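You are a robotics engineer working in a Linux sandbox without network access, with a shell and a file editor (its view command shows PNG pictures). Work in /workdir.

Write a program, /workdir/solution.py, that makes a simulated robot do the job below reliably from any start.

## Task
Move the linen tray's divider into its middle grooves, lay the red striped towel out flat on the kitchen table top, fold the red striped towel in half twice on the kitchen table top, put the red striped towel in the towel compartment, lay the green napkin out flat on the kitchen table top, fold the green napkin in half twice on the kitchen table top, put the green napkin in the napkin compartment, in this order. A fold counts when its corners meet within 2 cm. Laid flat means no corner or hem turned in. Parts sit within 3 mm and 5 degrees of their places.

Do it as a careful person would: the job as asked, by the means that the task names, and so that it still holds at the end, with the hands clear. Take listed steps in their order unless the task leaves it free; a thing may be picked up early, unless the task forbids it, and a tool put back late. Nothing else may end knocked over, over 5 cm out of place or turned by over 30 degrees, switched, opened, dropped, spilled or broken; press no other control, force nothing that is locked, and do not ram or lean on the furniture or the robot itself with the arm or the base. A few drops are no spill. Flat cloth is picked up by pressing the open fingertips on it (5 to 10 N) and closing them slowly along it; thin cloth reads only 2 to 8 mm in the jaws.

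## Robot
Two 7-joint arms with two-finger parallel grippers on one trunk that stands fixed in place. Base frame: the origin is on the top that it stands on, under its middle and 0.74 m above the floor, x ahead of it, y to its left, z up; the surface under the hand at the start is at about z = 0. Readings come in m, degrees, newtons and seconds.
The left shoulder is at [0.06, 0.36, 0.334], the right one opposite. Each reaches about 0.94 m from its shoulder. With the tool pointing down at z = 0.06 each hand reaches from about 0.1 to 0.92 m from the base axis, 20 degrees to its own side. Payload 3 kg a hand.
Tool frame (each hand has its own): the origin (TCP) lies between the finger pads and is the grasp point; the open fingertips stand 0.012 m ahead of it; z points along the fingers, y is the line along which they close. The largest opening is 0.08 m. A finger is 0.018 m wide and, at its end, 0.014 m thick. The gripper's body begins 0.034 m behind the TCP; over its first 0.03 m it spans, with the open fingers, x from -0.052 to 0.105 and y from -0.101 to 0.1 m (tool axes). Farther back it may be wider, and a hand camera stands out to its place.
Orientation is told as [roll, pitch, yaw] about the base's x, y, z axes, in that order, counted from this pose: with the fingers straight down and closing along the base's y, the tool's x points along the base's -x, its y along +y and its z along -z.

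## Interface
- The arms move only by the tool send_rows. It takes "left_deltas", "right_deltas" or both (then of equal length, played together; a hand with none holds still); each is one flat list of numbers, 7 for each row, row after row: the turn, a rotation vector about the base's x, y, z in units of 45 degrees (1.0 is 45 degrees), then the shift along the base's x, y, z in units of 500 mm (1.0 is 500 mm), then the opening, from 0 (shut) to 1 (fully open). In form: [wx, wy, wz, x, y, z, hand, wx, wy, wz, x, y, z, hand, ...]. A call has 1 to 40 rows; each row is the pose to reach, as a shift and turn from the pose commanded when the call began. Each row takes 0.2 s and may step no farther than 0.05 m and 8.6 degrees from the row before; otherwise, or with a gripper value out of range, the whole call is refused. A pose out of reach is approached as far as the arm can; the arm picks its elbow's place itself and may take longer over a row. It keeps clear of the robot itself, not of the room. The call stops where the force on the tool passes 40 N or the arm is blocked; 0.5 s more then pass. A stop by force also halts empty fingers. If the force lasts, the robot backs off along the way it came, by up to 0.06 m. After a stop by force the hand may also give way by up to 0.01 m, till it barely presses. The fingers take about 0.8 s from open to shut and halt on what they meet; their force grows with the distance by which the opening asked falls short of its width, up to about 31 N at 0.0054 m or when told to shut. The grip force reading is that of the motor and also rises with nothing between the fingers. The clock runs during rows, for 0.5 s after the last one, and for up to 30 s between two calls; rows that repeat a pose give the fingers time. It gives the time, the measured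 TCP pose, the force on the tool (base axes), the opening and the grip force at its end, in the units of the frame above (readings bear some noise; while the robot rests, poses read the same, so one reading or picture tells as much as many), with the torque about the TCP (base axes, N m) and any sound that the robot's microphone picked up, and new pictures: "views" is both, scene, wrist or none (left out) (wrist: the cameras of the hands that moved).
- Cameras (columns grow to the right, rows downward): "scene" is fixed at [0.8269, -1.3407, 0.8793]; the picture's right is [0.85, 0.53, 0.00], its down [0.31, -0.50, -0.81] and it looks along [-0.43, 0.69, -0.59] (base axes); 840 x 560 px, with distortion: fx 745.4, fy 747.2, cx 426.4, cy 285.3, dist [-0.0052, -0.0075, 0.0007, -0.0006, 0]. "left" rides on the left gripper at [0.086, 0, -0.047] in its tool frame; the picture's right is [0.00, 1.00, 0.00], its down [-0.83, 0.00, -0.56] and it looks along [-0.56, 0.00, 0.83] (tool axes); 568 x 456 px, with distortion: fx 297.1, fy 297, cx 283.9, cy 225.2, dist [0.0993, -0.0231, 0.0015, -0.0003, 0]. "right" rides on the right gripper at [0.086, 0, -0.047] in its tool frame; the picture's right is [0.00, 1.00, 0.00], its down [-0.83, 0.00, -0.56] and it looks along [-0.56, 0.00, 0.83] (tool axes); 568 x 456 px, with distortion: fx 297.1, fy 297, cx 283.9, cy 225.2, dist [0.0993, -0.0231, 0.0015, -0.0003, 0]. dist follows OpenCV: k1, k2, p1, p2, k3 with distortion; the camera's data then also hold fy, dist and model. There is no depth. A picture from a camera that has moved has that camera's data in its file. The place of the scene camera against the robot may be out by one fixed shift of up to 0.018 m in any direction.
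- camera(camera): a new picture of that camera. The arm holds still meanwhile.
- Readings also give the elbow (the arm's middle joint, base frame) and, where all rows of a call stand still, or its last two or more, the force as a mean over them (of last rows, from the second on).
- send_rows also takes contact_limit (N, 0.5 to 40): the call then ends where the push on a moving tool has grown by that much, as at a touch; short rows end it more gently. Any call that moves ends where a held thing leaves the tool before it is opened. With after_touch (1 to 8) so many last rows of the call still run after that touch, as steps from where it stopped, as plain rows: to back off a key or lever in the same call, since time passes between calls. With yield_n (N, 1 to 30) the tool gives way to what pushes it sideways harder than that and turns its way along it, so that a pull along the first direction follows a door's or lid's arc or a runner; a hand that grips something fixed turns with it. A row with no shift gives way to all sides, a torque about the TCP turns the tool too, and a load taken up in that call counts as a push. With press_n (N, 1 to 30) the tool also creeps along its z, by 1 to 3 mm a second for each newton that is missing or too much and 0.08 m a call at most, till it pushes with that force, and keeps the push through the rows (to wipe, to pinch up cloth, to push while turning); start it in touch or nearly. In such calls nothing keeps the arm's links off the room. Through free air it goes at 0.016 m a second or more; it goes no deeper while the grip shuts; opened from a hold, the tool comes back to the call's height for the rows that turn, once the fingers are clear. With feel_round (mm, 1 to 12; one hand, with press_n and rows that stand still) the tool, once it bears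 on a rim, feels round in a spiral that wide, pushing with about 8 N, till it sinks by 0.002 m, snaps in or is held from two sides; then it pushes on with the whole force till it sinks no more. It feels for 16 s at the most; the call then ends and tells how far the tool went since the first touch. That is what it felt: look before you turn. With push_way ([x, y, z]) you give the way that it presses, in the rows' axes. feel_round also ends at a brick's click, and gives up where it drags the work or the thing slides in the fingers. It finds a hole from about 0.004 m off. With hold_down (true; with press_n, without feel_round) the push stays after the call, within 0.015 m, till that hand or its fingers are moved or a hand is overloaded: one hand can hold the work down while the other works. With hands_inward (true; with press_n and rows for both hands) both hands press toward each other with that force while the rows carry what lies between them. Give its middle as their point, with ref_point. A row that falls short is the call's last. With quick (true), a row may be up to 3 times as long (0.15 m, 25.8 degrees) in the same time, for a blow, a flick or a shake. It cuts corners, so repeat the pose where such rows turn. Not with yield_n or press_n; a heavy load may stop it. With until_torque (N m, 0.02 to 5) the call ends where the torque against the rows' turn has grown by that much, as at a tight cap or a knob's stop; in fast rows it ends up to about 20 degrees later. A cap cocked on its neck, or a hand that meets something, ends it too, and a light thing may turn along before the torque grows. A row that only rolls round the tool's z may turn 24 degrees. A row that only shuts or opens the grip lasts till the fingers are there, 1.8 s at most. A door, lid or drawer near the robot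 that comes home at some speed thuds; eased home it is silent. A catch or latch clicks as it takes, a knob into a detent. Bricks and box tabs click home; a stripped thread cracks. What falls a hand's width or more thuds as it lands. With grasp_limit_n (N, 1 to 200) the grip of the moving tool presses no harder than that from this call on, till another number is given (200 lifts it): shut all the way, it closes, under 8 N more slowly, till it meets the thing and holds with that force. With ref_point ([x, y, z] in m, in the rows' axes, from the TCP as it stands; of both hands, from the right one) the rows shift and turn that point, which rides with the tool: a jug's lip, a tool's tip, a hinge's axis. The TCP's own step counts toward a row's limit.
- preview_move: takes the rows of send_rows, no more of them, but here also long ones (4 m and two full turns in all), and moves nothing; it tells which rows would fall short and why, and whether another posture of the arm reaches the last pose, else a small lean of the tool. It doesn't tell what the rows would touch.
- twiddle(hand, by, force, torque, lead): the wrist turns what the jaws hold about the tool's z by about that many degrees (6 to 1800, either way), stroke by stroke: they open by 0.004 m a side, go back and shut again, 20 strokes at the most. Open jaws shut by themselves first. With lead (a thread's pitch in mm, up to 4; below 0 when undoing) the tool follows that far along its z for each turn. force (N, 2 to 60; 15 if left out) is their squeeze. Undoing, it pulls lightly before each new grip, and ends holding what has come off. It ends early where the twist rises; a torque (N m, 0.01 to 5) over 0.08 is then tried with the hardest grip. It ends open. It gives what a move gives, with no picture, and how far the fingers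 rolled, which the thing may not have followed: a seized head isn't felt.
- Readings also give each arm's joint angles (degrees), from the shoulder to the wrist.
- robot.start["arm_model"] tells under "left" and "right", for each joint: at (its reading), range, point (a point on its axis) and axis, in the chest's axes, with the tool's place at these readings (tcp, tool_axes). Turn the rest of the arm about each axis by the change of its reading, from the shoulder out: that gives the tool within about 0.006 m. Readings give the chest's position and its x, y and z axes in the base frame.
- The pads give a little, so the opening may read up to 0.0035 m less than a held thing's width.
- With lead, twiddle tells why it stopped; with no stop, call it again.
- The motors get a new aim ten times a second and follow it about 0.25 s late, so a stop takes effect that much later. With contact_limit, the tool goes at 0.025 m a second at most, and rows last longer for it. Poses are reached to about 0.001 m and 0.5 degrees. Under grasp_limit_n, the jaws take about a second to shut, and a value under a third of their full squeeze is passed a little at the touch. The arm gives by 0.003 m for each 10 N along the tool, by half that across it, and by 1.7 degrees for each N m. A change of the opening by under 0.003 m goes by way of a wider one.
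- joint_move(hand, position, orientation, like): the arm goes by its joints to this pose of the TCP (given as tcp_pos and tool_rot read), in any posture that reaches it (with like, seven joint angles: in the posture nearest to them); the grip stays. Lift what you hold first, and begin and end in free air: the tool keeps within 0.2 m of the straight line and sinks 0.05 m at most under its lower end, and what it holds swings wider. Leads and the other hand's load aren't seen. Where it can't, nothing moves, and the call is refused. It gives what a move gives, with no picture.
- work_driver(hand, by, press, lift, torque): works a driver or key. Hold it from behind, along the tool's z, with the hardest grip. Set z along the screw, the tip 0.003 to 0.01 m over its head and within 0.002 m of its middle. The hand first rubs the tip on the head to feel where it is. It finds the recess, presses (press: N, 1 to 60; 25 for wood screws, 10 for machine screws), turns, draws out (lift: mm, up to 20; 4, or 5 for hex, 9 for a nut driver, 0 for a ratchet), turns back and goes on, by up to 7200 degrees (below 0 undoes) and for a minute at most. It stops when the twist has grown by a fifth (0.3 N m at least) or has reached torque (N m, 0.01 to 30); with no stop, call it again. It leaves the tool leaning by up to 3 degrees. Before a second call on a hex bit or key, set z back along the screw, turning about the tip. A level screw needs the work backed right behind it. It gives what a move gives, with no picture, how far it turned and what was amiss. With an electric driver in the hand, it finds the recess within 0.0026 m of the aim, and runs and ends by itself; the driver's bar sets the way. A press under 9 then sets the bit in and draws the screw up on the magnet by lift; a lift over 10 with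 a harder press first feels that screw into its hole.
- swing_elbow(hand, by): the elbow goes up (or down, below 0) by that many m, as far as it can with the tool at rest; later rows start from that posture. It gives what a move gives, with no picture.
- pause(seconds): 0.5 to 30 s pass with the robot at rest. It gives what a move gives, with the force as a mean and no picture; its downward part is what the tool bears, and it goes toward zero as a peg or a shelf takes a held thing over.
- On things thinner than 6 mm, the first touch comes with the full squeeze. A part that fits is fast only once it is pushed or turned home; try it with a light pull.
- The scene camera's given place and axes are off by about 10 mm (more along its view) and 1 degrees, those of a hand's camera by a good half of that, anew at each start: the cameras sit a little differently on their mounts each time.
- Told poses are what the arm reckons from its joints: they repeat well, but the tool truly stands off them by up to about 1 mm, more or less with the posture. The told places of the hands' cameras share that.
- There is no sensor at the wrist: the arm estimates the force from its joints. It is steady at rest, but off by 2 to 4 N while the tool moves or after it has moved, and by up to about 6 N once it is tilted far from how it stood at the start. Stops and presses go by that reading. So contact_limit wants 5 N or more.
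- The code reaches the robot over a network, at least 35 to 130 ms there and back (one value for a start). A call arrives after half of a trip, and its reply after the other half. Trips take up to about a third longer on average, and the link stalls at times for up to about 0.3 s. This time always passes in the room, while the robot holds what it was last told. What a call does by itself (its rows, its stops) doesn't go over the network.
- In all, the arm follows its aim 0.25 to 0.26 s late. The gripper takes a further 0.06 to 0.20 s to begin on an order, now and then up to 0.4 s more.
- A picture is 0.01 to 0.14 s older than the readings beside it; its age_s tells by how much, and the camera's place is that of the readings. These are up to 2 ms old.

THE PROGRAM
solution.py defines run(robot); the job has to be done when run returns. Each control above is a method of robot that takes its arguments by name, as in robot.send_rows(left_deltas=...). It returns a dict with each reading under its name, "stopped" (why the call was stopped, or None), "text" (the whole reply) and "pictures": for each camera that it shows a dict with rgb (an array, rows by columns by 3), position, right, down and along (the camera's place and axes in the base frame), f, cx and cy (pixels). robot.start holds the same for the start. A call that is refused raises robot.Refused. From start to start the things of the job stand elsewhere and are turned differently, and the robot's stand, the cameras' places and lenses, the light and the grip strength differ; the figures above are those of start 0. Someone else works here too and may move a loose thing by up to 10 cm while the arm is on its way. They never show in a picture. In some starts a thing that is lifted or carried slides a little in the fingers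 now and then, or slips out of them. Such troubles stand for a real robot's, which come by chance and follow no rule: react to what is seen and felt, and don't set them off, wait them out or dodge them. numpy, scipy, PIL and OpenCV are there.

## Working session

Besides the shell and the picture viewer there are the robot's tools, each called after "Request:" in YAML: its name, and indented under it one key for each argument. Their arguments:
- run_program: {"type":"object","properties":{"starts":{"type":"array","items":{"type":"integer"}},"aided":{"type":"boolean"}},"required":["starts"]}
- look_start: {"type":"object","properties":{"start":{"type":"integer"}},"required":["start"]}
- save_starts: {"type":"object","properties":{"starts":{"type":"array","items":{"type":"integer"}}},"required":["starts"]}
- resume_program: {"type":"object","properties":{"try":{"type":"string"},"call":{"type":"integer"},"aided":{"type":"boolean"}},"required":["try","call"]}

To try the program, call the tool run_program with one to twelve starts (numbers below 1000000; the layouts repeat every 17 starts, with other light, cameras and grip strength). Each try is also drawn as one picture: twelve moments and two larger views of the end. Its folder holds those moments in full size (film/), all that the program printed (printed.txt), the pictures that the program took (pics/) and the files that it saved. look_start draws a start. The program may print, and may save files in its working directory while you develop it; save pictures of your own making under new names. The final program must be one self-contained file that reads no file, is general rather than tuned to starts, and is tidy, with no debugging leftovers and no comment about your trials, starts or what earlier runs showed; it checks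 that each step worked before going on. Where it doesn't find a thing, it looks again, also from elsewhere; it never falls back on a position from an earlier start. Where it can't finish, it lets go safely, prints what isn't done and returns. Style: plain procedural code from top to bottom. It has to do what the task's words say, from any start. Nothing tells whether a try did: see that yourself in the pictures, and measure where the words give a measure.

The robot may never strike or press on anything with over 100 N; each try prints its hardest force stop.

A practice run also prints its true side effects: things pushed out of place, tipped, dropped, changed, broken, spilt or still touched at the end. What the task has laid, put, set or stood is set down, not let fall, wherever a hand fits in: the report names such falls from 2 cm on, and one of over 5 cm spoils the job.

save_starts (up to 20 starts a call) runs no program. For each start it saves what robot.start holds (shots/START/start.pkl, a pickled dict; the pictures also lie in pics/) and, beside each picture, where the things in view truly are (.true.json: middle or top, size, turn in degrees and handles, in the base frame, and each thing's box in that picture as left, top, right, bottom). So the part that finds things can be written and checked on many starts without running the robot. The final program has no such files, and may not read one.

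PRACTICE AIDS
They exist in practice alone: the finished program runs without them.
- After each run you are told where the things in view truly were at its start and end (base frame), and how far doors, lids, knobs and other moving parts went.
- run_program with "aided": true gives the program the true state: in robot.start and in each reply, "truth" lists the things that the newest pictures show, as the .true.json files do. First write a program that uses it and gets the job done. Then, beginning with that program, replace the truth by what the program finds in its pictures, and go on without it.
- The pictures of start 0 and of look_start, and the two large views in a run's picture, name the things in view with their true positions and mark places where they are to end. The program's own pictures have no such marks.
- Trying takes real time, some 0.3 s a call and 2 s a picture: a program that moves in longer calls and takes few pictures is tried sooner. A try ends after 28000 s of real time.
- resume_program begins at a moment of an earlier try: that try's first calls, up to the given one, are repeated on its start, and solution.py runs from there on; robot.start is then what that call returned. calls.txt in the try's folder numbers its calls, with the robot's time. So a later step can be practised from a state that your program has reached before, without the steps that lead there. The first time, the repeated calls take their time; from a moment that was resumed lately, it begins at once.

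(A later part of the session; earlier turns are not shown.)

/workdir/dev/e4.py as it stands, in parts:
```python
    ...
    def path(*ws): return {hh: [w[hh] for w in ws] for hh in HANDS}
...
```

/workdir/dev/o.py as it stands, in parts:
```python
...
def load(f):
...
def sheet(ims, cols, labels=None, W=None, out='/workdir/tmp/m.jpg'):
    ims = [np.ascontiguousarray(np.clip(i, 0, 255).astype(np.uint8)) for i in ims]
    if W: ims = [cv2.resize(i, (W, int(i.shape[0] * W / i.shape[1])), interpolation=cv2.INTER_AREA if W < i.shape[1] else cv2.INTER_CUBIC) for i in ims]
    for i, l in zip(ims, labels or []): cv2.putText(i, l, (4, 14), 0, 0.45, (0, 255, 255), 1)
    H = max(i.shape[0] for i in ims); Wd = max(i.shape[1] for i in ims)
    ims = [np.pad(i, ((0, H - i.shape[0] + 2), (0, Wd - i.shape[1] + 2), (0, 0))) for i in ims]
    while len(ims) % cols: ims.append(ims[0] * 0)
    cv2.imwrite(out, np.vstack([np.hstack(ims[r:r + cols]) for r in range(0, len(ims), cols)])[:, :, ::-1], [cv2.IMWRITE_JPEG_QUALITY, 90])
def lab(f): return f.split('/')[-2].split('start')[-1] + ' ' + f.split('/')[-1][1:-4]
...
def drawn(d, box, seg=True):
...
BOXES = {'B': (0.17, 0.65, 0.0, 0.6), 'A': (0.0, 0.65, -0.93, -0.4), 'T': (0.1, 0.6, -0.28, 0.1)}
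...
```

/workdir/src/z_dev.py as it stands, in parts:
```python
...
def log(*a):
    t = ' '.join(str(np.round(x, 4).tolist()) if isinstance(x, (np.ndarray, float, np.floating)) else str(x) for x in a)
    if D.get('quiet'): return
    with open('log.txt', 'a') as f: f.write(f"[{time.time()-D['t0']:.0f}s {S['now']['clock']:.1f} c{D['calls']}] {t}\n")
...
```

```bash
cd /workdir && cat > dev/l.py <<'EOF'
import re,sys
# usage: l.py run starts(comma) include-regex [width]
run=sys.argv[1]; inc=sys.argv[3]; W=int(sys.argv[4]) if len(sys.argv)>4 else 220
for k in sys.argv[2].split(','):
    t=open(f'/workdir/runs/{int(run):03d}_start{k}/log.txt').read()
    t=re.sub(r'\n(?!\[\d+s )',' ',t); t=re.sub(r'\s{2,}',' ',t); t=t.replace('np.float64','').replace('array','').replace(', ',',').replace(' ,',',').replace('0.','.')
    print('==',k)
    for l in t.split('\n'):
        if re.search(inc,l): print(re.sub(r'^\[\d+s ','[',l)[:W])
EOF
python3 dev/l.py 6 1,6,8,10,7 'lane|!!|PINCH|AIR|SPAN|TAUT|TROUBLE|hems|TIP' 200
```

```text
== 1
[.0 c0] lane {'lane': 1,'cloth': 'napkin','opening': .036,'wipe': False,'carry': 1}
[29.8 c19] !! stopped in row 2 (left hand): the force on the tool changed by as much as was asked; the commanded pose now li [] L [.353,-.098,.068] [0,0,-90] F[0,0,1] w.0057 g41 q[40,26,15,127,-15,27,
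[4.5 c26] hems [] (([[ .429,-.718,.001],[ .467,-.613,.001],[ .404,-.693,.011],[ .468,-.877,.001]]),.18)
[49.0 c32] PINCH ok R [.493,-.677,.016] [0,0,-56] F[0,0,5] w.0021 g28 q[-43,32,6,127,-9,20,26]
[67.8 c42] TIP .0354 [.486,.2811,.27] [.4844,.2747,.2809] [[.46,.217,.323],[.455,.233,.532],[.491,.205,.409],[.465,.271,.234]] R [.475,.219,.609] [-3,-27,60] F[1,-2,1] w.0021 g28 q[14,25,57,63,-27,74,
[75.6 c47] TIP .0006 [.4684,.2332,.235] [.4713,.2284,.251] [[.48,.207,.329],[.463,.21,.531],[.511,.228,.403],[.468,.235,.231]] R [.476,.219,.609] [-20,-19,103] F[1,-1,1] w.0021 g28 q[12,27,62,63,-30,7
[82.2 c51] AIR ok L [.472,.223,.254] [1,-84,-86] F[0,0,-3] w.0018 g41 q[85,-35,-93,150,65,56,-144]
[82.2 c51] SPAN .3555 .8108
[9.3 c54] !! stopped in row 5 (left hand): the force on the tool changed by as much as was asked; the commanded pose now li [] L [.476,.482,.32] [0,0,-90] F[1,-3,-1] w.0018 g41 q[19,-22,-34,140,-14,59
[9.3 c54] TAUT .3785 2.605 L [.476,.482,.32] [0,0,-90] F[1,-3,-1] w.0018 g41 q[19,-22,-34,140,-14,59,-94] R [.475,.104,.321] [0,0,90] F[2,2,2] w.0021 g28 q[-6,25,63,102,-23,66,-26]
[103.0 c61] hems [((.7),[.49,.21],[.42,.5]),((8.7),[.49,.21],[.42,.5])] (([[.495,.21,.001],[.279,.188,.001],[.467,.247,.002],[.431,.498,.032]]),.45)
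[114.2 c67] PINCH MISS R [.473,.229,.013] [0,0,102] F[0,-1,7] w.0 g32 q[23,67,43,77,-50,54,-24]
[121.0 c71] hems [((.9),[.5,.22],[.42,.5]),((8.9),[.5,.22],[.42,.5])] (([[.51,.214,.001],[.287,.193,.001],[.481,.25,.002],[.431,.498,.032]]),.47)
[137.1 c77] PINCH ok R [.486,.232,.013] [0,0,105] F[0,0,7] w.0018 g41 q[24,69,43,74,-50,56,-28]
[144.6 c81] !! stopped in row 3 (left hand): the force on the tool changed by as much as was asked; the commanded pose now li [] L [.476,.499,.36] [0,0,-89] F[0,-4,0] w.0016 g41 q[8,-22,-24,135,-9,65,
[144.6 c81] TAUT .2809 3.5006 L [.476,.499,.36] [0,0,-89] F[0,-4,0] w.0016 g41 q[8,-22,-24,135,-9,65,-100] R [.474,.218,.36] [0,0,90] F[0,2,0] w.0018 g41 q[18,41,55,71,-32,82,-20]
[163.1 c92] hems [((.8),[.59,.22],[.51,.53]),((2.1),[.3,.17],[.24,.48]),((8.8),[.59,.22],[.51,.53])] (([[.316,.175,.006],[.587,.218,.002],[.509,.535,.001],[.277,.484,.002]]),.85)
[176.0 c99] PINCH ok R [.568,.237,.016] [0,-11,104] F[-1,0,6] w.0018 g36 q[-110,-73,142,60,56,55,-79]
[18.8 c102] PINCH ok L [.5,.509,.014] [0,0,-75] F[-1,0,9] w.0016 g31 q[-3,27,-10,140,21,13,-110]
[188.8 c106] !! stopped in row 3 (left hand): the force on the tool changed by as much as was asked; the commanded pose now li [] L [.475,.496,.359] [0,0,-90] F[-1,-3,0] w.0016 g32 q[4,-21,-20,135,-8,
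[188.8 c106] TAUT .2857 3.4006 L [.475,.496,.359] [0,0,-90] F[-1,-3,0] w.0016 g32 q[4,-21,-20,135,-8,65,-101] R [.475,.21,.36] [0,0,90] F[0,2,0] w.0018 g36 q[-86,-42,118,72,37,84,-54]
[219.1 c124] PINCH ok R [.57,.193,.013] [0,0,89] F[-1,0,8] w.0016 g30 q[22,71,40,65,-47,58,-23]
[225.0 c127] PINCH ok L [.571,.472,.014] [0,0,-90] F[0,-1,8] w.0016 g41 q[-5,32,-5,129,8,18,-108]
[247.1 c144] !! stopped in row 6 (left hand): the force on the tool passed its limit at 40 N (the readings are from after the [] L [.361,.479,.015] [0,0,-2] F[-1,0,1] w.029 g0 q[-20,18,4,164,23,-2,-41
[249.1 c145] PINCH ok L [.362,.48,.014] [0,0,-2] F[0,0,0] w.0018 g41 q[-20,18,4,164,22,-2,-41]
[278.6 c163] !! stopped in row 7 (left hand): the force on the tool passed its limit at 40 N (the readings are from after the [] L [.341,.35,.014] [0,-3,-178] F[0,-1,2] w.0133 g0 q[6,16,7,167,44,-1,-2
[293.4 c167] PINCH ok L [.341,.35,.015] [0,-3,-177] F[0,0,0] w.0018 g12 q[7,16,5,167,43,0,-208]
== 6
[.0 c0] lane {'lane': 6,'cloth': 'towel','opening': .028,'wipe': True,'carry': 1}
[29.0 c19] !! stopped in row 2 (left hand): the force on the tool changed by as much as was asked; the commanded pose now li [] L [.352,-.096,.068] [0,0,-90] F[0,0,1] w.0056 g36 q[42,26,13,128,-13,26,
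[41.7 c28] hems [] (([[ .248,-.799,.001],[ .307,-.679,.001],[ .227,-.609,.007],[ .049,-.738,.003]]),.3)
[51.2 c34] PINCH ok R [.061,-.724,.013] [0,0,-81] F[1,1,8] w.002 g36 q[-75,20,-5,156,36,3,-36]
[71.1 c44] TIP .0098 [.4981,.2378,.2982] [.4959,.2391,.3147] [[.515,.215,.42],[.496,.286,.304],[.476,.163,.508],[.487,.236,.8]] R [.478,.22,.793] [-10,-61,65] F[1,1,-6] w.002 g36 q[22,14,41,61,-16,45,
[76.8 c48] AIR MISS L [.496,.233,.315] [1,-85,-87] F[2,0,0] w.0 g25 q[75,-26,-82,145,68,67,-137]
[86.8 c54] TIP .0342 [.4615,.2888,.3122] [.4599,.2909,.3271] [[.522,.231,.409],[.462,.292,.294],[.451,.151,.506],[.479,.24,.796]] R [.478,.221,.792] [-53,-37,120] F[1,-1,-4] w.002 g36 q[16,16,50,61,-2
[93.6 c59] TIP .0019 [.493,.2945,.2835] [.49,.2943,.2968] [[.506,.189,.399],[.494,.296,.285],[.562,.195,.521],[.473,.24,.789]] R [.478,.221,.792] [-62,-4,142] F[1,2,-5] w.002 g36 q[12,17,55,61,-24,45,
[99.5 c63] AIR MISS L [.491,.288,.301] [-2,-85,-82] F[3,0,0] w.0 g28 q[93,-1,-111,142,75,92,-143]
[101.4 c64] TROUBLE the hanging tip of the towel could not be taken L [.48,.412,.257] [2,-85,-87] F[2,0,0] w.0798 g0 q[93,-21,-126,134,53,89,-143] R [.478,.221,.792] [-62,-4,142] F[1,0,-5] w.002 g36 q
[12.2 c72] hems [] (([[.459,.301,.001],[.51,.431,.001],[.387,.278,.001],[.387,.248,.014]]),.32)
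[134.4 c80] PINCH MISS R [.379,.331,.014] [0,0,77] F[0,0,8] w.0 g28 q[48,68,26,62,-30,54,0]
[137.5 c82] TROUBLE the towel could not be pinched up L [.46,.64,.3] [0,0,-60] F[0,-1,1] w.0798 g0 q[20,-13,-53,132,-13,56,-84] R [.377,.329,.058] [0,0,77] F[0,0,-1] w.028 g0 q[47,63,27,66,-29,57,0]
[144.6 c86] hems [] (([[.451,.3,.001],[.508,.432,.001],[.388,.277,.001],[.384,.243,.015]]),.32)
[164.9 c94] PINCH MISS R [.419,.184,.014] [0,0,158] F[0,0,8] w.0 g15 q[29,51,29,99,-37,39,-79]
[167.5 c96] TROUBLE the towel could not be pinched up L [.462,.639,.3] [0,0,-60] F[1,-1,1] w.0798 g0 q[-15,-8,-18,132,-3,54,-92] R [.418,.182,.058] [0,0,158] F[0,0,-2] w.028 g0 q[26,46,32,101,-34,43,-
== 8
[.0 c0] lane {'lane': 8,'cloth': 'towel','opening': .036,'wipe': False,'carry': 1}
[27.8 c19] !! stopped in row 1 (left hand): the force on the tool changed by as much as was asked; the commanded pose now li [] L [.355,-.097,.114] [0,0,-90] F[1,-3,-1] w.0056 g34 q[43,20,13,128,-8,31
[3.3 c21] !! stopped in row 1 (left hand): the force on the tool changed by as much as was asked; the commanded pose now li [] L [.355,-.096,.114] [0,0,-90] F[0,0,0] w.0056 g35 q[43,20,13,128,-8,32,-2
[34.0 c23] !! stopped in row 2 (left hand): the force on the tool changed by as much as was asked; the commanded pose now li [] L [.354,-.097,.084] [0,0,-90] F[1,-1,0] w.0056 g34 q[44,24,12,128,-10,28
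[47.9 c33] hems [] (([[ .197,-.75,.001],[ .277,-.643,.001],[ .192,-.558,.015],[ .015,-.692,.001]]),.32)
[6.2 c39] PINCH ok R [.29,-.742,.018] [0,0,62] F[-1,0,5] w.0018 g34 q[-59,24,0,144,0,10,-120]
[8.6 c49] TIP .0013 [.5018,.1769,.2289] [.5049,.1782,.2493] [[.462,.19,.554],[.516,.308,.365],[.501,.178,.226],[.492,.2,.362]] R [.478,.219,.659] [-4,-35,61] F[-1,-1,0] w.0018 g34 q[-78,-30,104,61,40,
[9.0 c56] AIR ok L [.505,.172,.247] [0,-84,-86] F[1,-1,0] w.0024 g34 q[99,-48,-96,144,62,42,-141]
[9.0 c56] SPAN .4155 .805
[116.0 c69] PINCH ok R [.378,.294,.016] [0,0,129] F[0,-3,9] w.0028 g34 q[-88,-65,141,76,44,53,-86]
[13.6 c74] !! stopped in row 11 (left hand): the force on the tool changed by as much as was asked; the commanded pose now l [] L [.478,.581,.32] [0,0,-90] F[1,-4,0] w.0024 g34 q[19,-17,-45,133,-14,59
[13.6 c74] TAUT .4783 3.9074 L [.478,.581,.32] [0,0,-90] F[1,-4,0] w.0024 g34 q[19,-17,-45,133,-14,59,-107] R [.478,.102,.321] [0,0,90] F[-1,4,2] w.0028 g34 q[-72,-30,109,101,31,69,-62]
[143.5 c81] hems [((5.4),[.49,.24],[.41,.61]),((1.1),[.49,.24],[.41,.61]),((12.2),[.26,.23],[.41,.61])] (([[.225,.148,.001],[.486,.243,.015],[.413,.608,.014],[.47,.36,.001]]),.43)
[143.5 c81] TROUBLE no hem of the towel could be taken L [.408,.594,.03] [0,-12,-110] F[1,-1,0] w.0024 g34 q[-4,24,-26,141,37,31,-174] R [.382,.174,.356] [0,12,0] F[-2,0,0] w.0798 g0 q[-68,-39,104,88,
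[153.4 c87] hems [((9.7),[.22,.13],[.34,.54]),((11.9),[.22,.13],[.34,.54]),((12.1),[.22,.13],[.35,.54])] (([[ .225,.147,.001],[ .486,.243,.015],[ .405,.555,-.068],[ .47,.36,.001]]),.47)
[169.7 c96] PINCH MISS R [.234,.137,.017] [0,15,130] F[0,-1,10] w.0 g26 q[35,41,36,119,-54,47,-18]
[172.5 c98] TROUBLE the towel could not be pinched up L [.46,.639,.3] [0,0,-59] F[1,0,0] w.0794 g0 q[11,-11,-44,132,-9,56,-87] R [.233,.136,.064] [0,0,130] F[0,0,2] w.036 g0 q[22,35,45,128,-47,34,-27]
[18.5 c103] hems [((11.2),[.23,.12],[.35,.55]),((12.5),[.23,.12],[.41,.54]),((12.8),[.23,.12],[.41,.54])] (([[ .221,.138,.001],[ .482,.236,.015],[ .397,.562,-.06 ],[ .468,.354,.001]]),.49)
[195.8 c112] PINCH ok R [.251,.18,.014] [0,0,77] F[0,-1,7] w.0028 g33 q[-73,-44,146,116,45,32,-37]
[212.3 c122] TIP .0033 [.513,.2327,.2668] [.5125,.228,.2827] [[.442,.17,.647],[.489,.21,.441],[.512,.255,.269],[.505,.22,.417]] R [.478,.219,.681] [-4,-39,61] F[0,0,0] w.0028 g32 q[-80,-25,112,62,32,6
[218.2 c126] AIR MISS L [.513,.222,.284] [0,-85,-84] F[1,-1,0] w.0 g26 q[48,7,-57,141,87,93,-145]
[227.0 c132] TIP .0328 [.429,.1248,.2176] [.44,.1347,.2468] [[.47,.159,.653],[.503,.238,.433],[.448,.264,.258],[.419,.217,.395]] R [.478,.219,.681] [-31,-27,107] F[-2,-2,1] w.0028 g32 q[-81,-23,116,63
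[234.2 c137] TIP .0034 [.4351,.2202,.254] [.4433,.2223,.2752] [[.508,.161,.669],[.507,.228,.422],[.43,.218,.245],[.431,.181,.383]] R [.478,.219,.681] [-39,-2,141] F[0,0,0] w.0028 g32 q[-85,-21,123,62,
[24.0 c141] AIR ok L [.444,.216,.272] [-2,-85,-82] F[2,-2,1] w.0018 g34 q[104,10,-113,153,88,96,-149]
[24.0 c141] SPAN .4101 .7945
[276.7 c157] PINCH ok R [.445,.212,.014] [0,0,16] F[0,0,7] w.0021 g34 q[-89,-62,137,87,50,50,13]
[291.3 c162] TAUT .5352 2.2006 L [.478,.636,.32] [0,0,-90] F[1,-5,0] w.0018 g34 q[74,20,-112,128,21,61,-139] R [.478,.1,.32] [0,0,89] F[-1,2,1] w.0021 g34 q[-83,-21,124,102,19,65,-54]
[304.2 c169] hems [((6.8),[.5,.27],[.43,.66]),((8.9),[.5,.27],[.43,.66])] (([[.217,.185,.019],[.502,.269,.001],[.437,.672,.029],[.555,.421,.001]]),.58)
[304.2 c169] TROUBLE no hem of the towel could be taken L [.427,.646,.03] [0,-12,-110] F[0,0,0] w.0018 g34 q[5,34,-40,131,47,42,-183] R [.383,.175,.356] [0,12,0] F[-1,0,0] w.0801 g0 q[-71,-33,112,89,3
== 10
[.0 c0] lane {'lane': 10,'cloth': 'towel','opening': .028,'wipe': True,'carry': -1}
[27.4 c19] !! stopped in row 2 (left hand): the force on the tool changed by as much as was asked; the commanded pose now li [] L [.352,-.096,.068] [0,0,-90] F[-2,0,1] w.0056 g33 q[42,26,13,127,-13,27
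[43.4 c32] hems [] (([[ .23,-.735,.008],[ .247,-.613,.001],[ .199,-.528,.002],[ .029,-.683,.002]]),.3)
[5.4 c37] !! stopped in row 6 (right hand): the force on the tool passed its limit at 40 N (the readings are from after the [] R [.036,-.677,.014] [0,0,-59] F[0,0,1] w.017 g0 q[-92,18,6,164,35,-2,-62]
[51.4 c38] PINCH MISS R [.036,-.678,.014] [0,0,-59] F[0,0,2] w.0 g25 q[-92,18,6,164,35,-2,-62]
[53.5 c40] TROUBLE the towel could not be pinched up L [.459,.64,.299] [0,0,-59] F[1,0,0] w.0798 g0 q[13,-12,-46,133,-11,55,-86] R [.037,-.678,.064] [0,0,-59] F[0,-1,0] w.028 g0 q[-66,4,-23,168,15,7,-
[57.2 c44] hems [] (([[ .23,-.735,.007],[ .247,-.613,.001],[ .198,-.528,.002],[ .022,-.689,.002]]),.31)
[65.2 c50] PINCH ok R [.232,-.723,.018] [0,0,-57] F[1,1,9] w.0018 g32 q[-56,21,-4,152,16,6,-19]
[83.9 c60] TIP .0046 [.4513,.2133,.2493] [.4566,.2041,.2653] [[.479,.224,.79],[.452,.255,.489],[.452,.225,.248],[.426,.238,.371]] R [.477,.222,.786] [-11,-61,67] F[-1,-4,0] w.0018 g32 q[16,14,47,64,-1
[89.4 c64] AIR MISS L [.458,.198,.268] [-1,-84,-83] F[2,0,0] w.0 g26 q[81,-29,-85,152,73,59,-145]
[97.9 c70] TIP .0044 [.472,.2044,.2575] [.4835,.2073,.2759] [[.476,.225,.789],[.449,.22,.488],[.466,.194,.248],[.442,.19,.369]] R [.477,.221,.786] [-53,-38,119] F[0,-3,0] w.0018 g32 q[13,15,52,63,-21,
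[103.4 c74] AIR ok L [.484,.202,.275] [2,-85,-88] F[1,1,0] w.002 g31 q[99,-3,-105,146,84,83,-147]
[103.4 c74] SPAN .5113 .9906
[11.9 c77] !! stopped in row 4 (left hand): the force on the tool changed by as much as was asked; the commanded pose now li [] L [.477,.633,.32] [0,0,-90] F[0,-5,0] w.002 g31 q[66,30,-106,127,32,66,-
[11.9 c77] TAUT .531 2.9991 L [.477,.633,.32] [0,0,-90] F[0,-5,0] w.002 g31 q[66,30,-106,127,32,66,-147] R [.476,.102,.32] [0,0,90] F[0,3,0] w.0018 g32 q[3,19,50,102,-16,65,-31]
[124.1 c84] hems [((.7),[.51,.26],[.43,.66]),((8.7),[.51,.26],[.43,.66]),((13.6),[.22,.18],[.37,.55])] (([[.23,.179,.016],[.513,.264,.001],[.435,.669,.017],[.419,.454,.001]]),.47)
[135.1 c90] PINCH MISS R [.499,.284,.015] [0,-5,101] F[-1,-1,7] w.0 g22 q[33,73,36,59,-38,53,-33]
[141.4 c94] hems [((.6),[.52,.27],[.43,.66]),((8.6),[.52,.27],[.43,.66]),((12.4),[.23,.18],[.37,.54])] (([[.243,.174,.016],[.522,.269,.001],[.434,.669,.017],[.42,.454,.001]]),.48)
[152.1 c100] PINCH MISS R [.503,.288,.015] [0,-8,102] F[0,0,8] w.0 g25 q[32,74,37,59,-36,51,-35]
[158.8 c104] hems [((.6),[.52,.27],[.43,.66]),((8.6),[.52,.27],[.43,.66]),((12.1),[.24,.18],[.37,.54])] (([[.251,.171,.016],[.528,.273,.001],[.434,.669,.017],[.421,.455,.001]]),.48)
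[169.1 c110] PINCH MISS R [.51,.292,.016] [0,-15,103] F[-1,-1,8] w.0 g22 q[30,74,39,61,-35,45,-39]
[175.5 c114] hems [((1.2),[.52,.28],[.43,.66]),((9.2),[.52,.28],[.43,.66]),((12.1),[.25,.17],[.37,.54])] (([[.256,.17,.016],[.529,.274,.001],[.434,.669,.017],[.423,.456,.001]]),.48)
[185.4 c120] PINCH MISS R [.509,.296,.016] [0,-14,103] F[-2,-1,8] w.0 g25 q[31,75,38,60,-34,46,-39]
[188.1 c122] TROUBLE no hem of the towel could be taken L [.426,.646,.03] [0,-12,-110] F[-1,0,1] w.002 g30 q[14,40,-49,130,55,47,-188] R [.509,.294,.061] [-6,-5,103] F[0,0,0] w.028 g0 q[35,67,33,62,-3
[199.1 c129] hems [((8.9),[.25,.17],[.45,.54]),((9.2),[.25,.17],[.45,.54]),((11.0),[.25,.17],[.37,.56])] (([[ .263,.169,.016],[ .536,.275,.001],[ .39,.553,-.138],[ .425,.457,.001]]),.47)
[214.6 c138] PINCH ok R [.528,.285,.015] [0,-11,66] F[0,1,7] w.0018 g32 q[33,72,33,61,-40,44,2]
[23.2 c148] TIP .0144 [.4163,.1484,.2724] [.4173,.1508,.2971] [[.489,.215,.469],[.483,.23,.762],[.549,.279,.397],[.434,.216,.274]] R [.477,.222,.772] [-8,-57,64] F[0,-4,0] w.0018 g32 q[16,16,49,62,-20
[235.9 c152] AIR MISS L [.419,.145,.29] [1,-85,-86] F[1,1,0] w.0 g25 q[84,-57,-78,160,64,30,-138]
[244.3 c158] TIP .0165 [.4524,.207,.2834] [.4545,.2117,.3025] [[.482,.216,.467],[.485,.229,.764],[.515,.307,.389],[.455,.217,.269]] R [.477,.221,.773] [-49,-36,116] F[0,-3,0] w.0018 g32 q[11,18,57,62,
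[251.1 c163] TIP .0136 [.4541,.211,.2707] [.4554,.2116,.2899] [[.469,.202,.477],[.486,.229,.766],[.525,.283,.373],[.458,.222,.258]] R [.477,.221,.773] [-57,-3,142] F[0,-2,0] w.0018 g32 q[8,19,62,61,-2
[258.0 c168] AIR ok L [.456,.206,.289] [0,-85,-85] F[1,0,0] w.0024 g32 q[79,-61,-84,156,44,35,-126]
[258.0 c168] SPAN .4844 .9385
[266.6 c171] !! stopped in row 5 (left hand): the force on the tool changed by as much as was asked; the commanded pose now li [] L [.477,.633,.321] [0,0,-90] F[0,-4,-1] w.0024 g32 q[30,-15,-60,128,-1
[266.6 c171] TAUT .5301 3.1003 L [.477,.633,.321] [0,0,-90] F[0,-4,-1] w.0024 g32 q[30,-15,-60,128,-16,60,-111] R [.476,.102,.32] [0,0,89] F[0,2,0] w.0018 g32 q[-1,21,55,102,-19,66,-29]
[278.9 c178] hems [((1.6),[.5,.3],[.43,.66]),((7.9),[.5,.3],[.43,.66]),((9.8),[.23,.24],[.55,.43])] (([[.508,.294,.007],[.222,.261,.014],[.55,.426,.001],[.43,.664,.036]]),.52)
[289.0 c184] PINCH MISS R [.487,.316,.016] [0,-15,101] F[0,0,8] w.0 g25 q[31,77,42,58,-40,47,-33]
[295.1 c188] hems [((1.4),[.5,.3],[.43,.66]),((8.0),[.5,.3],[.43,.66]),((1.0),[.23,.24],[.55,.43])] (([[.51,.296,.007],[.223,.259,.013],[.55,.426,.001],[.43,.663,.036]]),.53)
[306.6 c194] PINCH MISS R [.491,.318,.016] [0,-18,102] F[-1,-1,9] w.0 g25 q[31,77,42,59,-38,43,-36]
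[312.9 c198] hems [((1.3),[.51,.3],[.43,.66]),((8.2),[.51,.3],[.43,.66]),((1.1),[.23,.24],[.55,.43])] (([[.514,.297,.007],[.224,.259,.013],[.55,.426,.001],[.43,.663,.036]]),.53)
[321.6 c203] !! stopped in row 7 (right hand): the held thing left the tool; the commanded pose is now the measured one [] R [.498,.32,.016] [0,-21,103] F[0,0,0] w.0088 g0 q[30,78,43,59,-36,41,-39]
[322.8 c204] PINCH MISS R [.498,.32,.016] [0,-21,103] F[0,0,0] w.0 g25 q[30,78,43,59,-36,41,-39]
[328.6 c208] hems [((1.2),[.51,.3],[.43,.66]),((8.5),[.51,.3],[.43,.66]),((1.1),[.23,.24],[.55,.43])] (([[.515,.299,.007],[.225,.258,.013],[.55,.426,.001],[.43,.663,.036]]),.53)
[328.6 c208] TROUBLE no hem of the towel could be taken L [.424,.645,.03] [0,-11,-110] F[0,-1,0] w.0024 g33 q[1,32,-36,132,43,38,-181] R [.381,.176,.355] [0,11,0] F[0,1,0] w.08 g0 q[24,20,37,92,-1,77,
== 7
[.0 c0] lane {'lane': 7,'cloth': 'napkin','opening': .028,'wipe': True,'carry': 1}
[27.8 c19] !! stopped in row 2 (left hand): the force on the tool changed by as much as was asked; the commanded pose now li [] L [.352,-.097,.067] [0,0,-89] F[0,0,-1] w.0057 g41 q[42,26,14,127,-13,27
[49.1 c35] hems [] (([[ .439,-.716,.001],[ .438,-.601,.001],[ .449,-.694,.057],[ .508,-.817,.001]]),.17)
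[62.8 c41] PINCH ok R [.441,-.615,.014] [0,0,16] F[0,0,8] w.0017 g41 q[-37,26,2,142,-6,11,-45]
[81.5 c51] TIP .0042 [.5401,.2742,.2591] [.5383,.2724,.2714] [[.44,.251,.358],[.469,.208,.672],[.397,.204,.43],[.545,.265,.254]] R [.476,.219,.672] [-4,-37,61] F[-1,1,1] w.0017 g41 q[12,23,60,62,-27,6
[87.9 c55] AIR ok L [.538,.266,.276] [2,-85,-87] F[2,2,0] w.0019 g42 q[41,16,-56,135,87,102,-146]
[87.9 c55] SPAN .4029 .9189
[96.4 c58] TAUT .457 4.3003 L [.476,.558,.321] [0,0,-90] F[-1,-3,0] w.0019 g41 q[17,-18,-40,135,-13,59,-105] R [.476,.101,.321] [0,0,90] F[0,3,0] w.0017 g41 q[-8,26,65,102,-26,68,-25]
[108.7 c65] hems [((.5),[.47,.26],[.46,.57]),((8.5),[.47,.26],[.46,.57])] (([[.479,.26,.001],[.328,.225,.001],[.459,.318,.001],[.467,.568,.022]]),.46)
[119.2 c71] PINCH MISS R [.465,.283,.014] [0,0,92] F[0,0,8] w.0 g26 q[32,74,44,62,-50,60,-15]
[126.1 c75] hems [((.7),[.48,.26],[.46,.57]),((8.7),[.48,.26],[.46,.57])] (([[.487,.264,.001],[.322,.219,.001],[.459,.318,.001],[.467,.568,.022]]),.48)
[136.3 c81] PINCH MISS R [.471,.285,.014] [0,0,93] F[0,1,6] w.0 g32 q[32,75,43,59,-49,61,-17]
[142.9 c85] hems [((.7),[.49,.26],[.46,.57]),((8.7),[.49,.26],[.46,.57])] (([[.49,.265,.001],[.317,.216,.001],[.46,.318,.001],[.467,.568,.022]]),.48)
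[154.4 c91] PINCH MISS R [.474,.285,.014] [0,-2,94] F[0,0,7] w.0 g26 q[31,75,44,62,-49,58,-18]
[16.3 c95] hems [((.6),[.49,.26],[.46,.57]),((8.6),[.49,.26],[.46,.57])] (([[.493,.264,.001],[.318,.212,.001],[.459,.317,.001],[.467,.568,.022]]),.49)
[172.5 c101] PINCH MISS R [.478,.284,.014] [0,-2,95] F[-1,0,8] w.0 g32 q[31,75,44,61,-49,58,-20]
[175.8 c103] TROUBLE no hem of the napkin could be taken L [.456,.548,.03] [0,-11,-118] F[0,1,0] w.0019 g41 q[-2,24,-20,139,32,31,-170] R [.479,.283,.061] [0,0,95] F[-1,0,0] w.0279 g0 q[31,70,44,61,-4
[193.1 c112] hems [] (([[.484,.329,.002],[.451,.236,.001],[.439,.335,.001],[.375,.267,.032]]),.22)
[208.4 c120] PINCH MISS R [.491,.3,.017] [0,-18,119] F[0,0,7] w.0 g29 q[26,79,49,60,-41,50,-53]
[211.0 c122] TROUBLE the napkin could not be pinched up L [.46,.64,.3] [0,0,-60] F[0,0,0] w.0798 g0 q[-6,-9,-27,133,-5,55,-91] R [.49,.298,.062] [-5,-2,119] F[0,-1,0] w.0279 g0 q[32,70,42,61,-47,57,-4
[219.6 c127] hems [] (([[.487,.331,.001],[.452,.237,.001],[.436,.343,.004],[.37,.273,.028]]),.23)
[233.8 c135] PINCH ok R [.508,.27,.016] [0,-5,111] F[-1,0,7] w.0017 g41 q[38,68,24,62,-23,50,-48]
[25.7 c145] TIP .0018 [.4831,.2047,.2235] [.4741,.2046,.2391] [[.527,.236,.563],[.53,.268,.422],[.49,.208,.221],[.493,.227,.293]] R [.476,.218,.616] [-3,-29,60] F[-2,1,0] w.0017 g42 q[34,16,25,66,-9,6
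[257.7 c149] AIR ok L [.476,.199,.241] [-2,-84,-82] F[1,2,0] w.0019 g41 q[17,5,-23,147,88,87,-152]
[257.7 c149] SPAN .3753 .8561
[264.5 c152] !! stopped in row 4 (left hand): the force on the tool changed by as much as was asked; the commanded pose now li [] L [.476,.48,.319] [0,0,-90] F[0,-4,0] w.0019 g41 q[-3,-19,-12,140,-4,5
[264.5 c152] TAUT .3757 3.2992 L [.476,.48,.319] [0,0,-90] F[0,-4,0] w.0019 g41 q[-3,-19,-12,140,-4,58,-102] R [.475,.104,.322] [0,0,90] F[0,3,0] w.0019 g42 q[25,14,25,103,-6,63,-37]
[276.6 c159] hems [((2.8),[.42,.21],[.43,.49]),((3.9),[.21,.15],[.34,.43]),((7.9),[.29,.12],[.42,.38])] (([[.293,.119,.001],[.413,.211,.011],[.428,.494,.028],[.378,.408,.045]]),.37)
[291.1 c165] PINCH ok R [.412,.234,.014] [0,0,89] F[-2,0,8] w.0015 g41 q[46,52,15,89,-18,40,-19]
[298.6 c169] !! stopped in row 4 (left hand): the force on the tool changed by as much as was asked; the commanded pose now li [] L [.476,.497,.359] [0,0,-89] F[-1,-3,0] w.0019 g41 q[-16,-20,-1,135,0,
[298.6 c169] TAUT .2733 4.6996 L [.476,.497,.359] [0,0,-89] F[-1,-3,0] w.0019 g41 q[-16,-20,-1,135,0,64,-107] R [.474,.224,.361] [0,0,90] F[0,3,0] w.0015 g41 q[40,32,20,70,-10,78,-30]
```

```bash
cd /workdir && ls runs/006_start1 | head -80 | tr '\n' ' '; echo; ls; ls dev tmp | head -80 | tr '\n' ' '; python3 dev/l.py 6 1 'RECT|laid|shift|folded|carry|put|END|hung' 330
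```

```text
calls.txt film film.png log.txt pics printed.txt s001_left_cal.pkl s002_right_cal.pkl s003_left_cal.pkl s004_right_cal.pkl s005_left_cal.pkl s006_right_cal.pkl s007_right_edge.pkl s008_left_tray.pkl s009_left_div.pkl s010_left_tray.pkl s011_right_find.pkl s012_right_hover.pkl s013_left_rough.pkl s014_left_tip.pkl s015_left_tip.pkl s016_left_tip.pkl s017_left_tip.pkl s018_left_air.pkl s019_right_diag.pkl s020_right_hover.pkl s021_right_diag.pkl s022_right_hover.pkl s023_right_hung.pkl s024_left_laid.pkl s025_right_laid.pkl s026_left_find.pkl s027_right_hover.pkl s028_left_hover.pkl s029_right_hung.pkl s030_left_laid.pkl s031_right_laid.pkl s032_left_find.pkl s033_right_hover.pkl s034_left_hover.pkl s035_right_midfold.pkl s036_left_midfold.pkl s037_right_folded.pkl s038_left_folded.pkl s039_left_fold_once.pkl s040_left_hover.pkl s041_left_midfold.pkl s042_left_folded.pkl s043_left_tray.pkl s044_left_fold_again.pkl s045_left_hover.pkl s046_left_carry.pkl s047_left_put.pkl s048_left_tray.pkl solution.py 
__pycache__
build.sh
dev
pics
runs
shots
solution.py
src
start0
tmp
dev: base.py cal_test.py chroma.py dry.py e1.py e2.py e3.py e4.py kin.py l.py lib.py mont.py o.py off.py see.py t1.py  tmp: d1.txt d2.txt fix_0_left.npy fix_0_right.npy fix_10_left.npy fix_10_right.npy fix_11_left.npy fix_11_right.npy fix_1_left.npy fix_1_right.npy fix_2_left.npy fix_2_right.npy fix_3_left.npy fix_3_right.npy fix_4_left.npy fix_4_right.npy fix_5_left.npy fix_5_right.npy fix_6_left.npy fix_6_right.npy fix_7_left.npy fix_7_right.npy fix_8_left.npy fix_8_right.npy fix_9_left.npy fix_9_right.npy grid0.jpg grid1.jpg grid2.jpg k.py k2.py m.jpg m1.jpg t.py == 1
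[.0 c0] lane {'lane': 1,'cloth': 'napkin','opening': .036,'wipe': False,'carry': 1}
[4.5 c26] RECT [[.4117,-.8428],[.4836,-.8881],[.5028,-.6318],[.4129,-.6297]] [.0223,.0196,.0219,.0199] .021 .235 .0874 .018 (([[ .429,-.718,.001],[ .467,-.613,.001],[ .404,-.693,.011],[ .468,-.877,.001]]),.18)
[147.9 c83] hung (([[ .66,.177,.066],[ .654,.202,-.224],[ .603,.509,-.173],[ .657,.493,.086]]),.1)
[151.9 c86] laid L [.296,.47,.02] [-7,-3,-89] F[0,0,-1] w.0016 g41 q[-9,12,-6,170,29,6,-136] R [.296,.196,.02] [0,0,89] F[2,0,2] w.0018 g41 q[25,51,42,109,-53,41,10] (([[.297,.177,.009],[.587,.217,.002],[.511,.535,.001],[.298,.492,.024]]),.82)
[163.1 c92] RECT [[.3045,.1687],[.5914,.2167],[.5111,.5294],[.2517,.4626]] [.0034,.008,.0023,.0047] .0138 .3107 .2794 .0875 (([[.316,.175,.006],[.587,.218,.002],[.509,.535,.001],[.277,.484,.002]]),.85)
[192.1 c108] hung (([[ .625,.183,-.219],[ .659,.171,.066],[ .657,.495,.067],[ .628,.5,-.224]]),.12)
[196.1 c111] laid L [.295,.474,.019] [-6,-3,-89] F[-1,1,-1] w.0016 g32 q[-13,12,-4,170,28,4,-135] R [.295,.194,.019] [0,0,89] F[0,0,0] w.0018 g35 q[-69,-52,136,109,54,42,-56] (([[.583,.172,.001],[.295,.172,.009],[.294,.494,.005],[.584,.496,.003]]),.9)
[205.7 c117] RECT [[.2624,.1727],[.5835,.1718],[.5838,.4907],[.2632,.4905]] [.0067,.005,.002,.0008] .0066 .3183 .3208 .1023 (([[.583,.172,.001],[.27,.174,.015],[.267,.493,.011],[.583,.496,.003]]),.98)
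[228.0 c129] shift right [([.26242293,.17266232])] [([.01644985,.00049837])] [[.38,.174,.087],[.285,.174,.015],[.282,.498,.008],[.38,.484,.099]]
[228.0 c130] shift left [([.26324699,.4904681 ])] [([ .01694618,-.000599 ])] [[.38,.174,.087],[.285,.174,.015],[.282,.498,.008],[.38,.484,.099]]
[23.1 c133] folded R [.306,.193,.02] [0,0,90] F[0,-1,3] w.0016 g31 q[23,52,43,108,-54,42,9] L [.308,.47,.02] [-3,-1,-90] F[0,0,0] w.0016 g41 q[-20,13,1,171,14,-1,-124] (([[.306,.176,.007],[.279,.175,.015],[.283,.498,.008],[.308,.484,.018]]),.5)
[24.2 c139] RECT [[.2721,.1755],[.4245,.1701],[.4415,.4936],[.2815,.4933]] [.0025,.0085,.005,.0004] .0089 .321 .1563 .0501 (([[.321,.187,.031],[.276,.174,.012],[.282,.498,.007],[.29,.49,.004]]),.51)
[251.9 c147] shift left [([.27211463,.17547072]),([.42454525,.17009639])] [([.00205977,.00236124]),([-.00219719,-.00040751])] [[.266,.193,.013],[.274,.179,.009],[.247,.425,.001],[.326,.336,.107]]
[254.1 c149] folded L [.35,.201,.025] [0,0,-2] F[0,0,0] w.0018 g41 q[31,15,0,165,5,0,22] (([[.266,.186,.014],[.274,.178,.009],[.244,.374,.001],[.349,.242,.026]]),.29)
[267.3 c158] RECT [[.2694,.1791],[.4247,.1757],[.4182,.3269],[.2644,.402]] [.0052,.0082,.0069,.0034] .0163 .1871 .1632 .0294 (([[.266,.186,.014],[.274,.178,.009],[.244,.374,.001],[.332,.259,.01 ]]),.3)
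[305.3 c173] carry L [.251,.07,.238] [3,2,0] F[0,0,0] w.0 g32 q[23,-30,35,158,21,53,40] (([[.267,.188,.014],[.275,.179,.009],[.238,.376,.001],[.334,.26,.009]]),.3)
[309.5 c175] put L [.25,-.176,.03] [0,0,0] F[0,0,1] w.0 g32 q[39,39,28,119,-36,31,95] (([[.267,.188,.014],[.275,.179,.009],[.238,.376,.001],[.334,.26,.009]]),.3)
[318.3 c181] END (([[.267,.188,.014],[.275,.179,.009],[.238,.376,.001],[.334,.26,.009]]),.3) 
```

```bash
cd /workdir && for r in 003 004 005; do for d in runs/${r}_*; do echo "== $d"; grep -ihE 'pinch' $d/log.txt | cut -c1-150 | head -12; done; done | head -150
```

```text
== runs/003_start0
== runs/003_start1
== runs/003_start2
== runs/003_start3
== runs/004_start0
== runs/004_start1
== runs/004_start10
== runs/004_start11
== runs/004_start12
== runs/004_start14
== runs/004_start15
== runs/004_start16
== runs/004_start3
== runs/004_start4
== runs/004_start7
== runs/004_start8
== runs/005_start0
[409s 85.6 c45] PINCH C towel o 0.036 f 8 ok w 0.0019 g 31.3
[596s 116.1 c60] PINCH A towel o 0.03 f 8 ok w 0.0021 g 3.1
[740s 141.0 c74] PINCH B towel o 0.025 f 8 MISS w 0.0 g 24.6
[793s 150.8 c81] PINCH C towel o 0.036 f 8 MISS w 0.0 g 24.1
[836s 158.8 c88] PINCH A towel o 0.03 f 8 MISS w 0.0 g 23.8
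[882s 170.0 c95] PINCH B towel o 0.025 f 8 MISS w 0.0 g 24.4
[930s 180.1 c102] PINCH C towel o 0.036 f 8 MISS w 0.0 g 24.6
    tip_pinch(t, kind, kd, unit(e + n))
  File "solution.py", line 256, in tip_pinch
    raise Fail('pinch')
<run_path>.Fail: pinch
== runs/005_start1
[436s 84.4 c45] PINCH B towel o 0.025 f 8 ok w 0.0018 g 41.3
[567s 117.3 c63] PINCH C towel o 0.036 f 8 MISS w 0.0 g 32.3
[611s 125.5 c70] PINCH A towel o 0.03 f 8 MISS w 0.0 g 31.8
[654s 135.9 c77] PINCH B towel o 0.025 f 8 MISS w 0.0 g 31.7
[682s 146.0 c84] PINCH C towel o 0.036 f 8 MISS w 0.0 g 31.6
[714s 155.0 c91] PINCH A towel o 0.03 f 8 MISS w 0.0 g 31.8
    else: tip_pinch(t, kind, k, u)
  File "solution.py", line 256, in tip_pinch
    raise Fail('pinch')
<run_path>.Fail: pinch
== runs/005_start10
[430s 90.5 c45] PINCH C towel o 0.036 f 8 ok w 0.0016 g 32.3
[598s 117.2 c60] PINCH A towel o 0.03 f 8 MISS w 0.0 g 25.1
[658s 127.3 c67] PINCH B towel o 0.025 f 8 ok w 0.0018 g 32.0
[825s 156.9 c81] PINCH C towel o 0.036 f 8 ok w 0.0018 g 32.2
== runs/005_start11
[390s 84.6 c45] PINCH A towel o 0.03 f 8 ok w 0.0017 g 40.1
[555s 111.5 c60] PINCH B towel o 0.025 f 8 MISS w 0.0 g 30.4
[621s 122.1 c67] PINCH C towel o 0.036 f 8 ok w 0.002 g 40.1
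[805s 151.7 c82] PINCH A towel o 0.03 f 8 ok w 0.002 g 40.2
[926s 178.2 c97] PINCH B towel o 0.025 f 8 MISS w 0.0 g 31.3
[974s 188.5 c104] PINCH C towel o 0.036 f 8 ok w 0.002 g 40.6
[1089s 213.2 c118] PINCH A towel o 0.03 f 8 MISS w 0.0 g 31.3
[1133s 224.0 c125] PINCH B towel o 0.025 f 8 MISS w 0.0 g 30.8
[1167s 233.6 c132] PINCH C towel o 0.036 f 8 MISS w 0.0 g 31.2
[1201s 242.2 c139] PINCH A towel o 0.03 f 8 MISS w 0.0 g 30.7
[1243s 252.1 c146] PINCH B towel o 0.025 f 8 MISS w 0.0 g 30.5
    tip_pinch(t, kind, kd, unit(e + n))
== runs/005_start2
[437s 81.5 c49] PINCH B towel o 0.025 f 8 ok w 0.0022 g 41.4
== runs/005_start3
[435s 76.8 c45] PINCH B napkin o 0.025 f 8 MISS w 0.0 g 29.3
[539s 86.9 c52] PINCH C napkin o 0.036 f 8 ok w 0.0022 g 37.7
[747s 118.7 c66] PINCH hem o 0.03 f 8 ok w 0.002 g 37.8
[888s 144.1 c79] PINCH A napkin o 0.03 f 8 MISS w 0.0 g 29.6
[939s 155.8 c86] PINCH B napkin o 0.025 f 8 MISS w 0.0 g 29.7
    tip_pinch(t, kind, kd, unit(e + n))
  File "solution.py", line 253, in tip_pinch
    ok = pinch({h: (p, yaw)}, o, tag=v + ' ' + kind)[h]
  File "solution.py", line 230, in pinch
== runs/005_start4
[400s 82.5 c45] PINCH A towel o 0.03 f 8 MISS w 0.0 g 24.0
[468s 93.2 c52] PINCH B towel o 0.025 f 8 MISS w 0.0 g 23.5
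[585s 109.7 c59] PINCH C towel o 0.036 f 8 ok w 0.0016 g 30.2
[806s 143.9 c74] PINCH A towel o 0.03 f 8 ok w 0.0023 g 29.8
== runs/005_start5
[498s 91.9 c49] PINCH C towel o 0.036 f 8 MISS w 0.0 g 33.3
[593s 103.1 c58] PINCH A towel o 0.03 f 8 MISS w 0.0 g 33.8
[706s 116.2 c67] PINCH B towel o 0.025 f 8 MISS w 0.0 g 34.2
[838s 135.0 c78] PINCH C towel o 0.036 f 8 MISS w 0.0 g 12.6
    else: tip_pinch(t, kind, k, u)
  File "solution.py", line 252, in tip_pinch
== runs/005_start6
    else: tip_pinch(t, kind, k, u)
  File "solution.py", line 253, in tip_pinch
    ok = pinch({h: (p, yaw)}, o, tag=v + ' ' + kind)[h]
  File "solution.py", line 230, in pinch
== runs/005_start7
[572s 90.1 c45] PINCH C napkin o 0.036 f 8 ok w 0.0017 g 41.2
[792s 123.1 c59] PINCH hem o 0.03 f 8 ok w 0.0021 g 5.3
    tip_pinch(t, kind, kd, unit(e + n))
  File "solution.py", line 253, in tip_pinch
    ok = pinch({h: (p, yaw)}, o, tag=v + ' ' + kind)[h]
  File "solution.py", line 230, in pinch
== runs/005_start8
    else: tip_pinch(t, kind, k, u)
  File "solution.py", line 253, in tip_pinch
    ok = pinch({h: (p, yaw)}, o, tag=v + ' ' + kind)[h]
  File "solution.py", line 230, in pinch
== runs/005_start9grep: runs/003_start0/log.txt: No such file or directory
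grep: runs/003_start1/log.txt: No such file or directory
grep: runs/003_start2/log.txt: No such file or directory
grep: runs/003_start3/log.txt: No such file or directory
grep: runs/004_start0/log.txt: No such file or directory
grep: runs/004_start1/log.txt: No such file or directory
grep: runs/004_start10/log.txt: No such file or directory
grep: runs/004_start11/log.txt: No such file or directory
grep: runs/004_start12/log.txt: No such file or directory
grep: runs/004_start14/log.txt: No such file or directory
grep: runs/004_start15/log.txt: No such file or directory
grep: runs/004_start16/log.txt: No such file or directory
grep: runs/004_start3/log.txt: No such file or directory
grep: runs/004_start4/log.txt: No such file or directory
grep: runs/004_start7/log.txt: No such file or directory
grep: runs/004_start8/log.txt: No such file or directory
```

```bash
cd /workdir && cat dev/e1.py | head -70; for d in runs/002_* runs/003_*; do echo "== $d"; head -c 1500 $d/printed.txt; done | cut -c1-200 | head -90
```

```text
def run(robot):
    init(robot)
    print(type(robot.start['truth']), robot.start['truth'])
    tw = thing('red striped towel', robot.start['truth'])
    r = mv('right', [0.26, -0.68, 0.30], rot(0, 34, 0)); log('look', r); show('right')
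    snap('right'); log('pic')
    c = np.array(tw['own_corners'][3])
    print(r['text'])
    p = c + np.array([0.015, -0.008, 0]); p[2] = 0.03
    r = go({'right': [([p[0], p[1], 0.12], rot(0, 0, -90), 0.5), (p, None, None)]}); log('above', r); show('right')
    r = mv('right', [p[0], p[1], 0.0], contact_limit=6); log('touch', r); show('right'); print(r['text'])
    snap('right'); log('pic')
    rows = {'right': [(pos('right'), ori('right'), o) for o in [0.5, 0.5, 0.42, 0.34, 0.26, 0.18, 0.1, 0.0, 0, 0]]}
    r = play(rows, press_n=7); log('pinch', r); show('right'); print(r['text'])
    snap('right'); log('pic')
    r = go({'right': [([p[0], p[1], 0.2], None, None), ([0.35, -0.6, 0.55], None, None)]}); log('lift', r); show('right')
    snap('right'); log('pic'); print(S['truth'])
    snap('scene'); log('pic'); print(S['truth'])
    r = mv('left', [0.45, -0.1, 0.25], rot(0, -40, -100)); log('left', r); show('left')
    snap('left'); log('pic'); print(S['truth'])
    r = note(robot.pause(seconds=5)); log('pause', r)
== runs/002_start0
<class 'list'> [{'name': 'tray divider', 'centre': [0.243, -0.097, 0.045], 'size': [0.264, 0.006, 0.078], 'yaw': 90.0, 'tilt': 0, 'foot_top_z': [0.006, 0.084]}, {'name': 'red striped towel', 'centre':
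[2s clk 1.8] look 
    right [0.2603, -0.6802, 0.2998] [0.2, 34.1, 0.0] F [2.1, -0.4, 1.3] w 0.08 g 0.2 q [-32.8, -13.3, -12.7, 137.3, -26.1, 82.7, -34.8]
[4s clk 1.8] pic 
clock: 1.8
left_tcp_pos: [0.5155, -0.011, 0.3415]
left_tool_rot: [0.0, 0.0, 0.0]
left_contact_force: [0.5, 0.5, 0.0]
left_ft_torque: [-0.07, 0.0, 0.0]
left_gripper_width: 0.08
left_grasp_for== runs/003_start0
red striped towel
{'stopped': None, 'text': 'right hand would fall short: row 1, 2 (row 1: the arm would meet the other arm; short by 0.117 m and 10.0 degrees; no clear posture reaches the last pose from here)', 'right
red striped towel
{'stopped': None, 'text': 'right hand would fall short: row 1, 2 (row 1: the arm would meet the other arm; short by 0.092 m and 8.0 degrees; no clear posture reaches the last pose from here)', 'right 
red striped towel
{'stopped': None, 'text': 'right hand would fall short: row 1, 2 (row 1: the arm would meet the other arm; short by 0.113 m and 9.0 degrees; no clear posture reaches the last pose from here)', 'right 
green napkin
{'stopped': None, 'text': 'right hand would fall short: row 1, 2 (row 1: the arm would meet the other arm; short by 0.168 m and 14.0 degrees; no clear posture reaches the last pose from here)', 'right
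```

```bash
cd /workdir && python3 dev/o.py b 3 480 runs/006_start1/s019* runs/006_start1/s026* runs/006_start1/s032* runs/006_start1/s039* runs/006_start1/s044* runs/006_start10/s0*diag.pkl 2>&1 | tail -3; python3 - <<'EOF'
import sys; sys.path.insert(0,'/workdir/dev')
from o import *
fs=sorted(glob.glob('/workdir/runs/006_start1/s0[23][69]*')+glob.glob('/workdir/runs/006_start1/s032*')+glob.glob('/workdir/runs/006_start1/s044*')+glob.glob('/workdir/runs/006_start1/s019*'))
fs=[f for f in fs if 'hung' not in f and 'midfold' not in f]+sorted(glob.glob('/workdir/runs/006_start10/s*diag.pkl'))[:1]
sheet([drawn(load(f),BOXES['B'],False) for f in fs],3,[lab(f) for f in fs],500)
EOF
```

```text
(no output)
```

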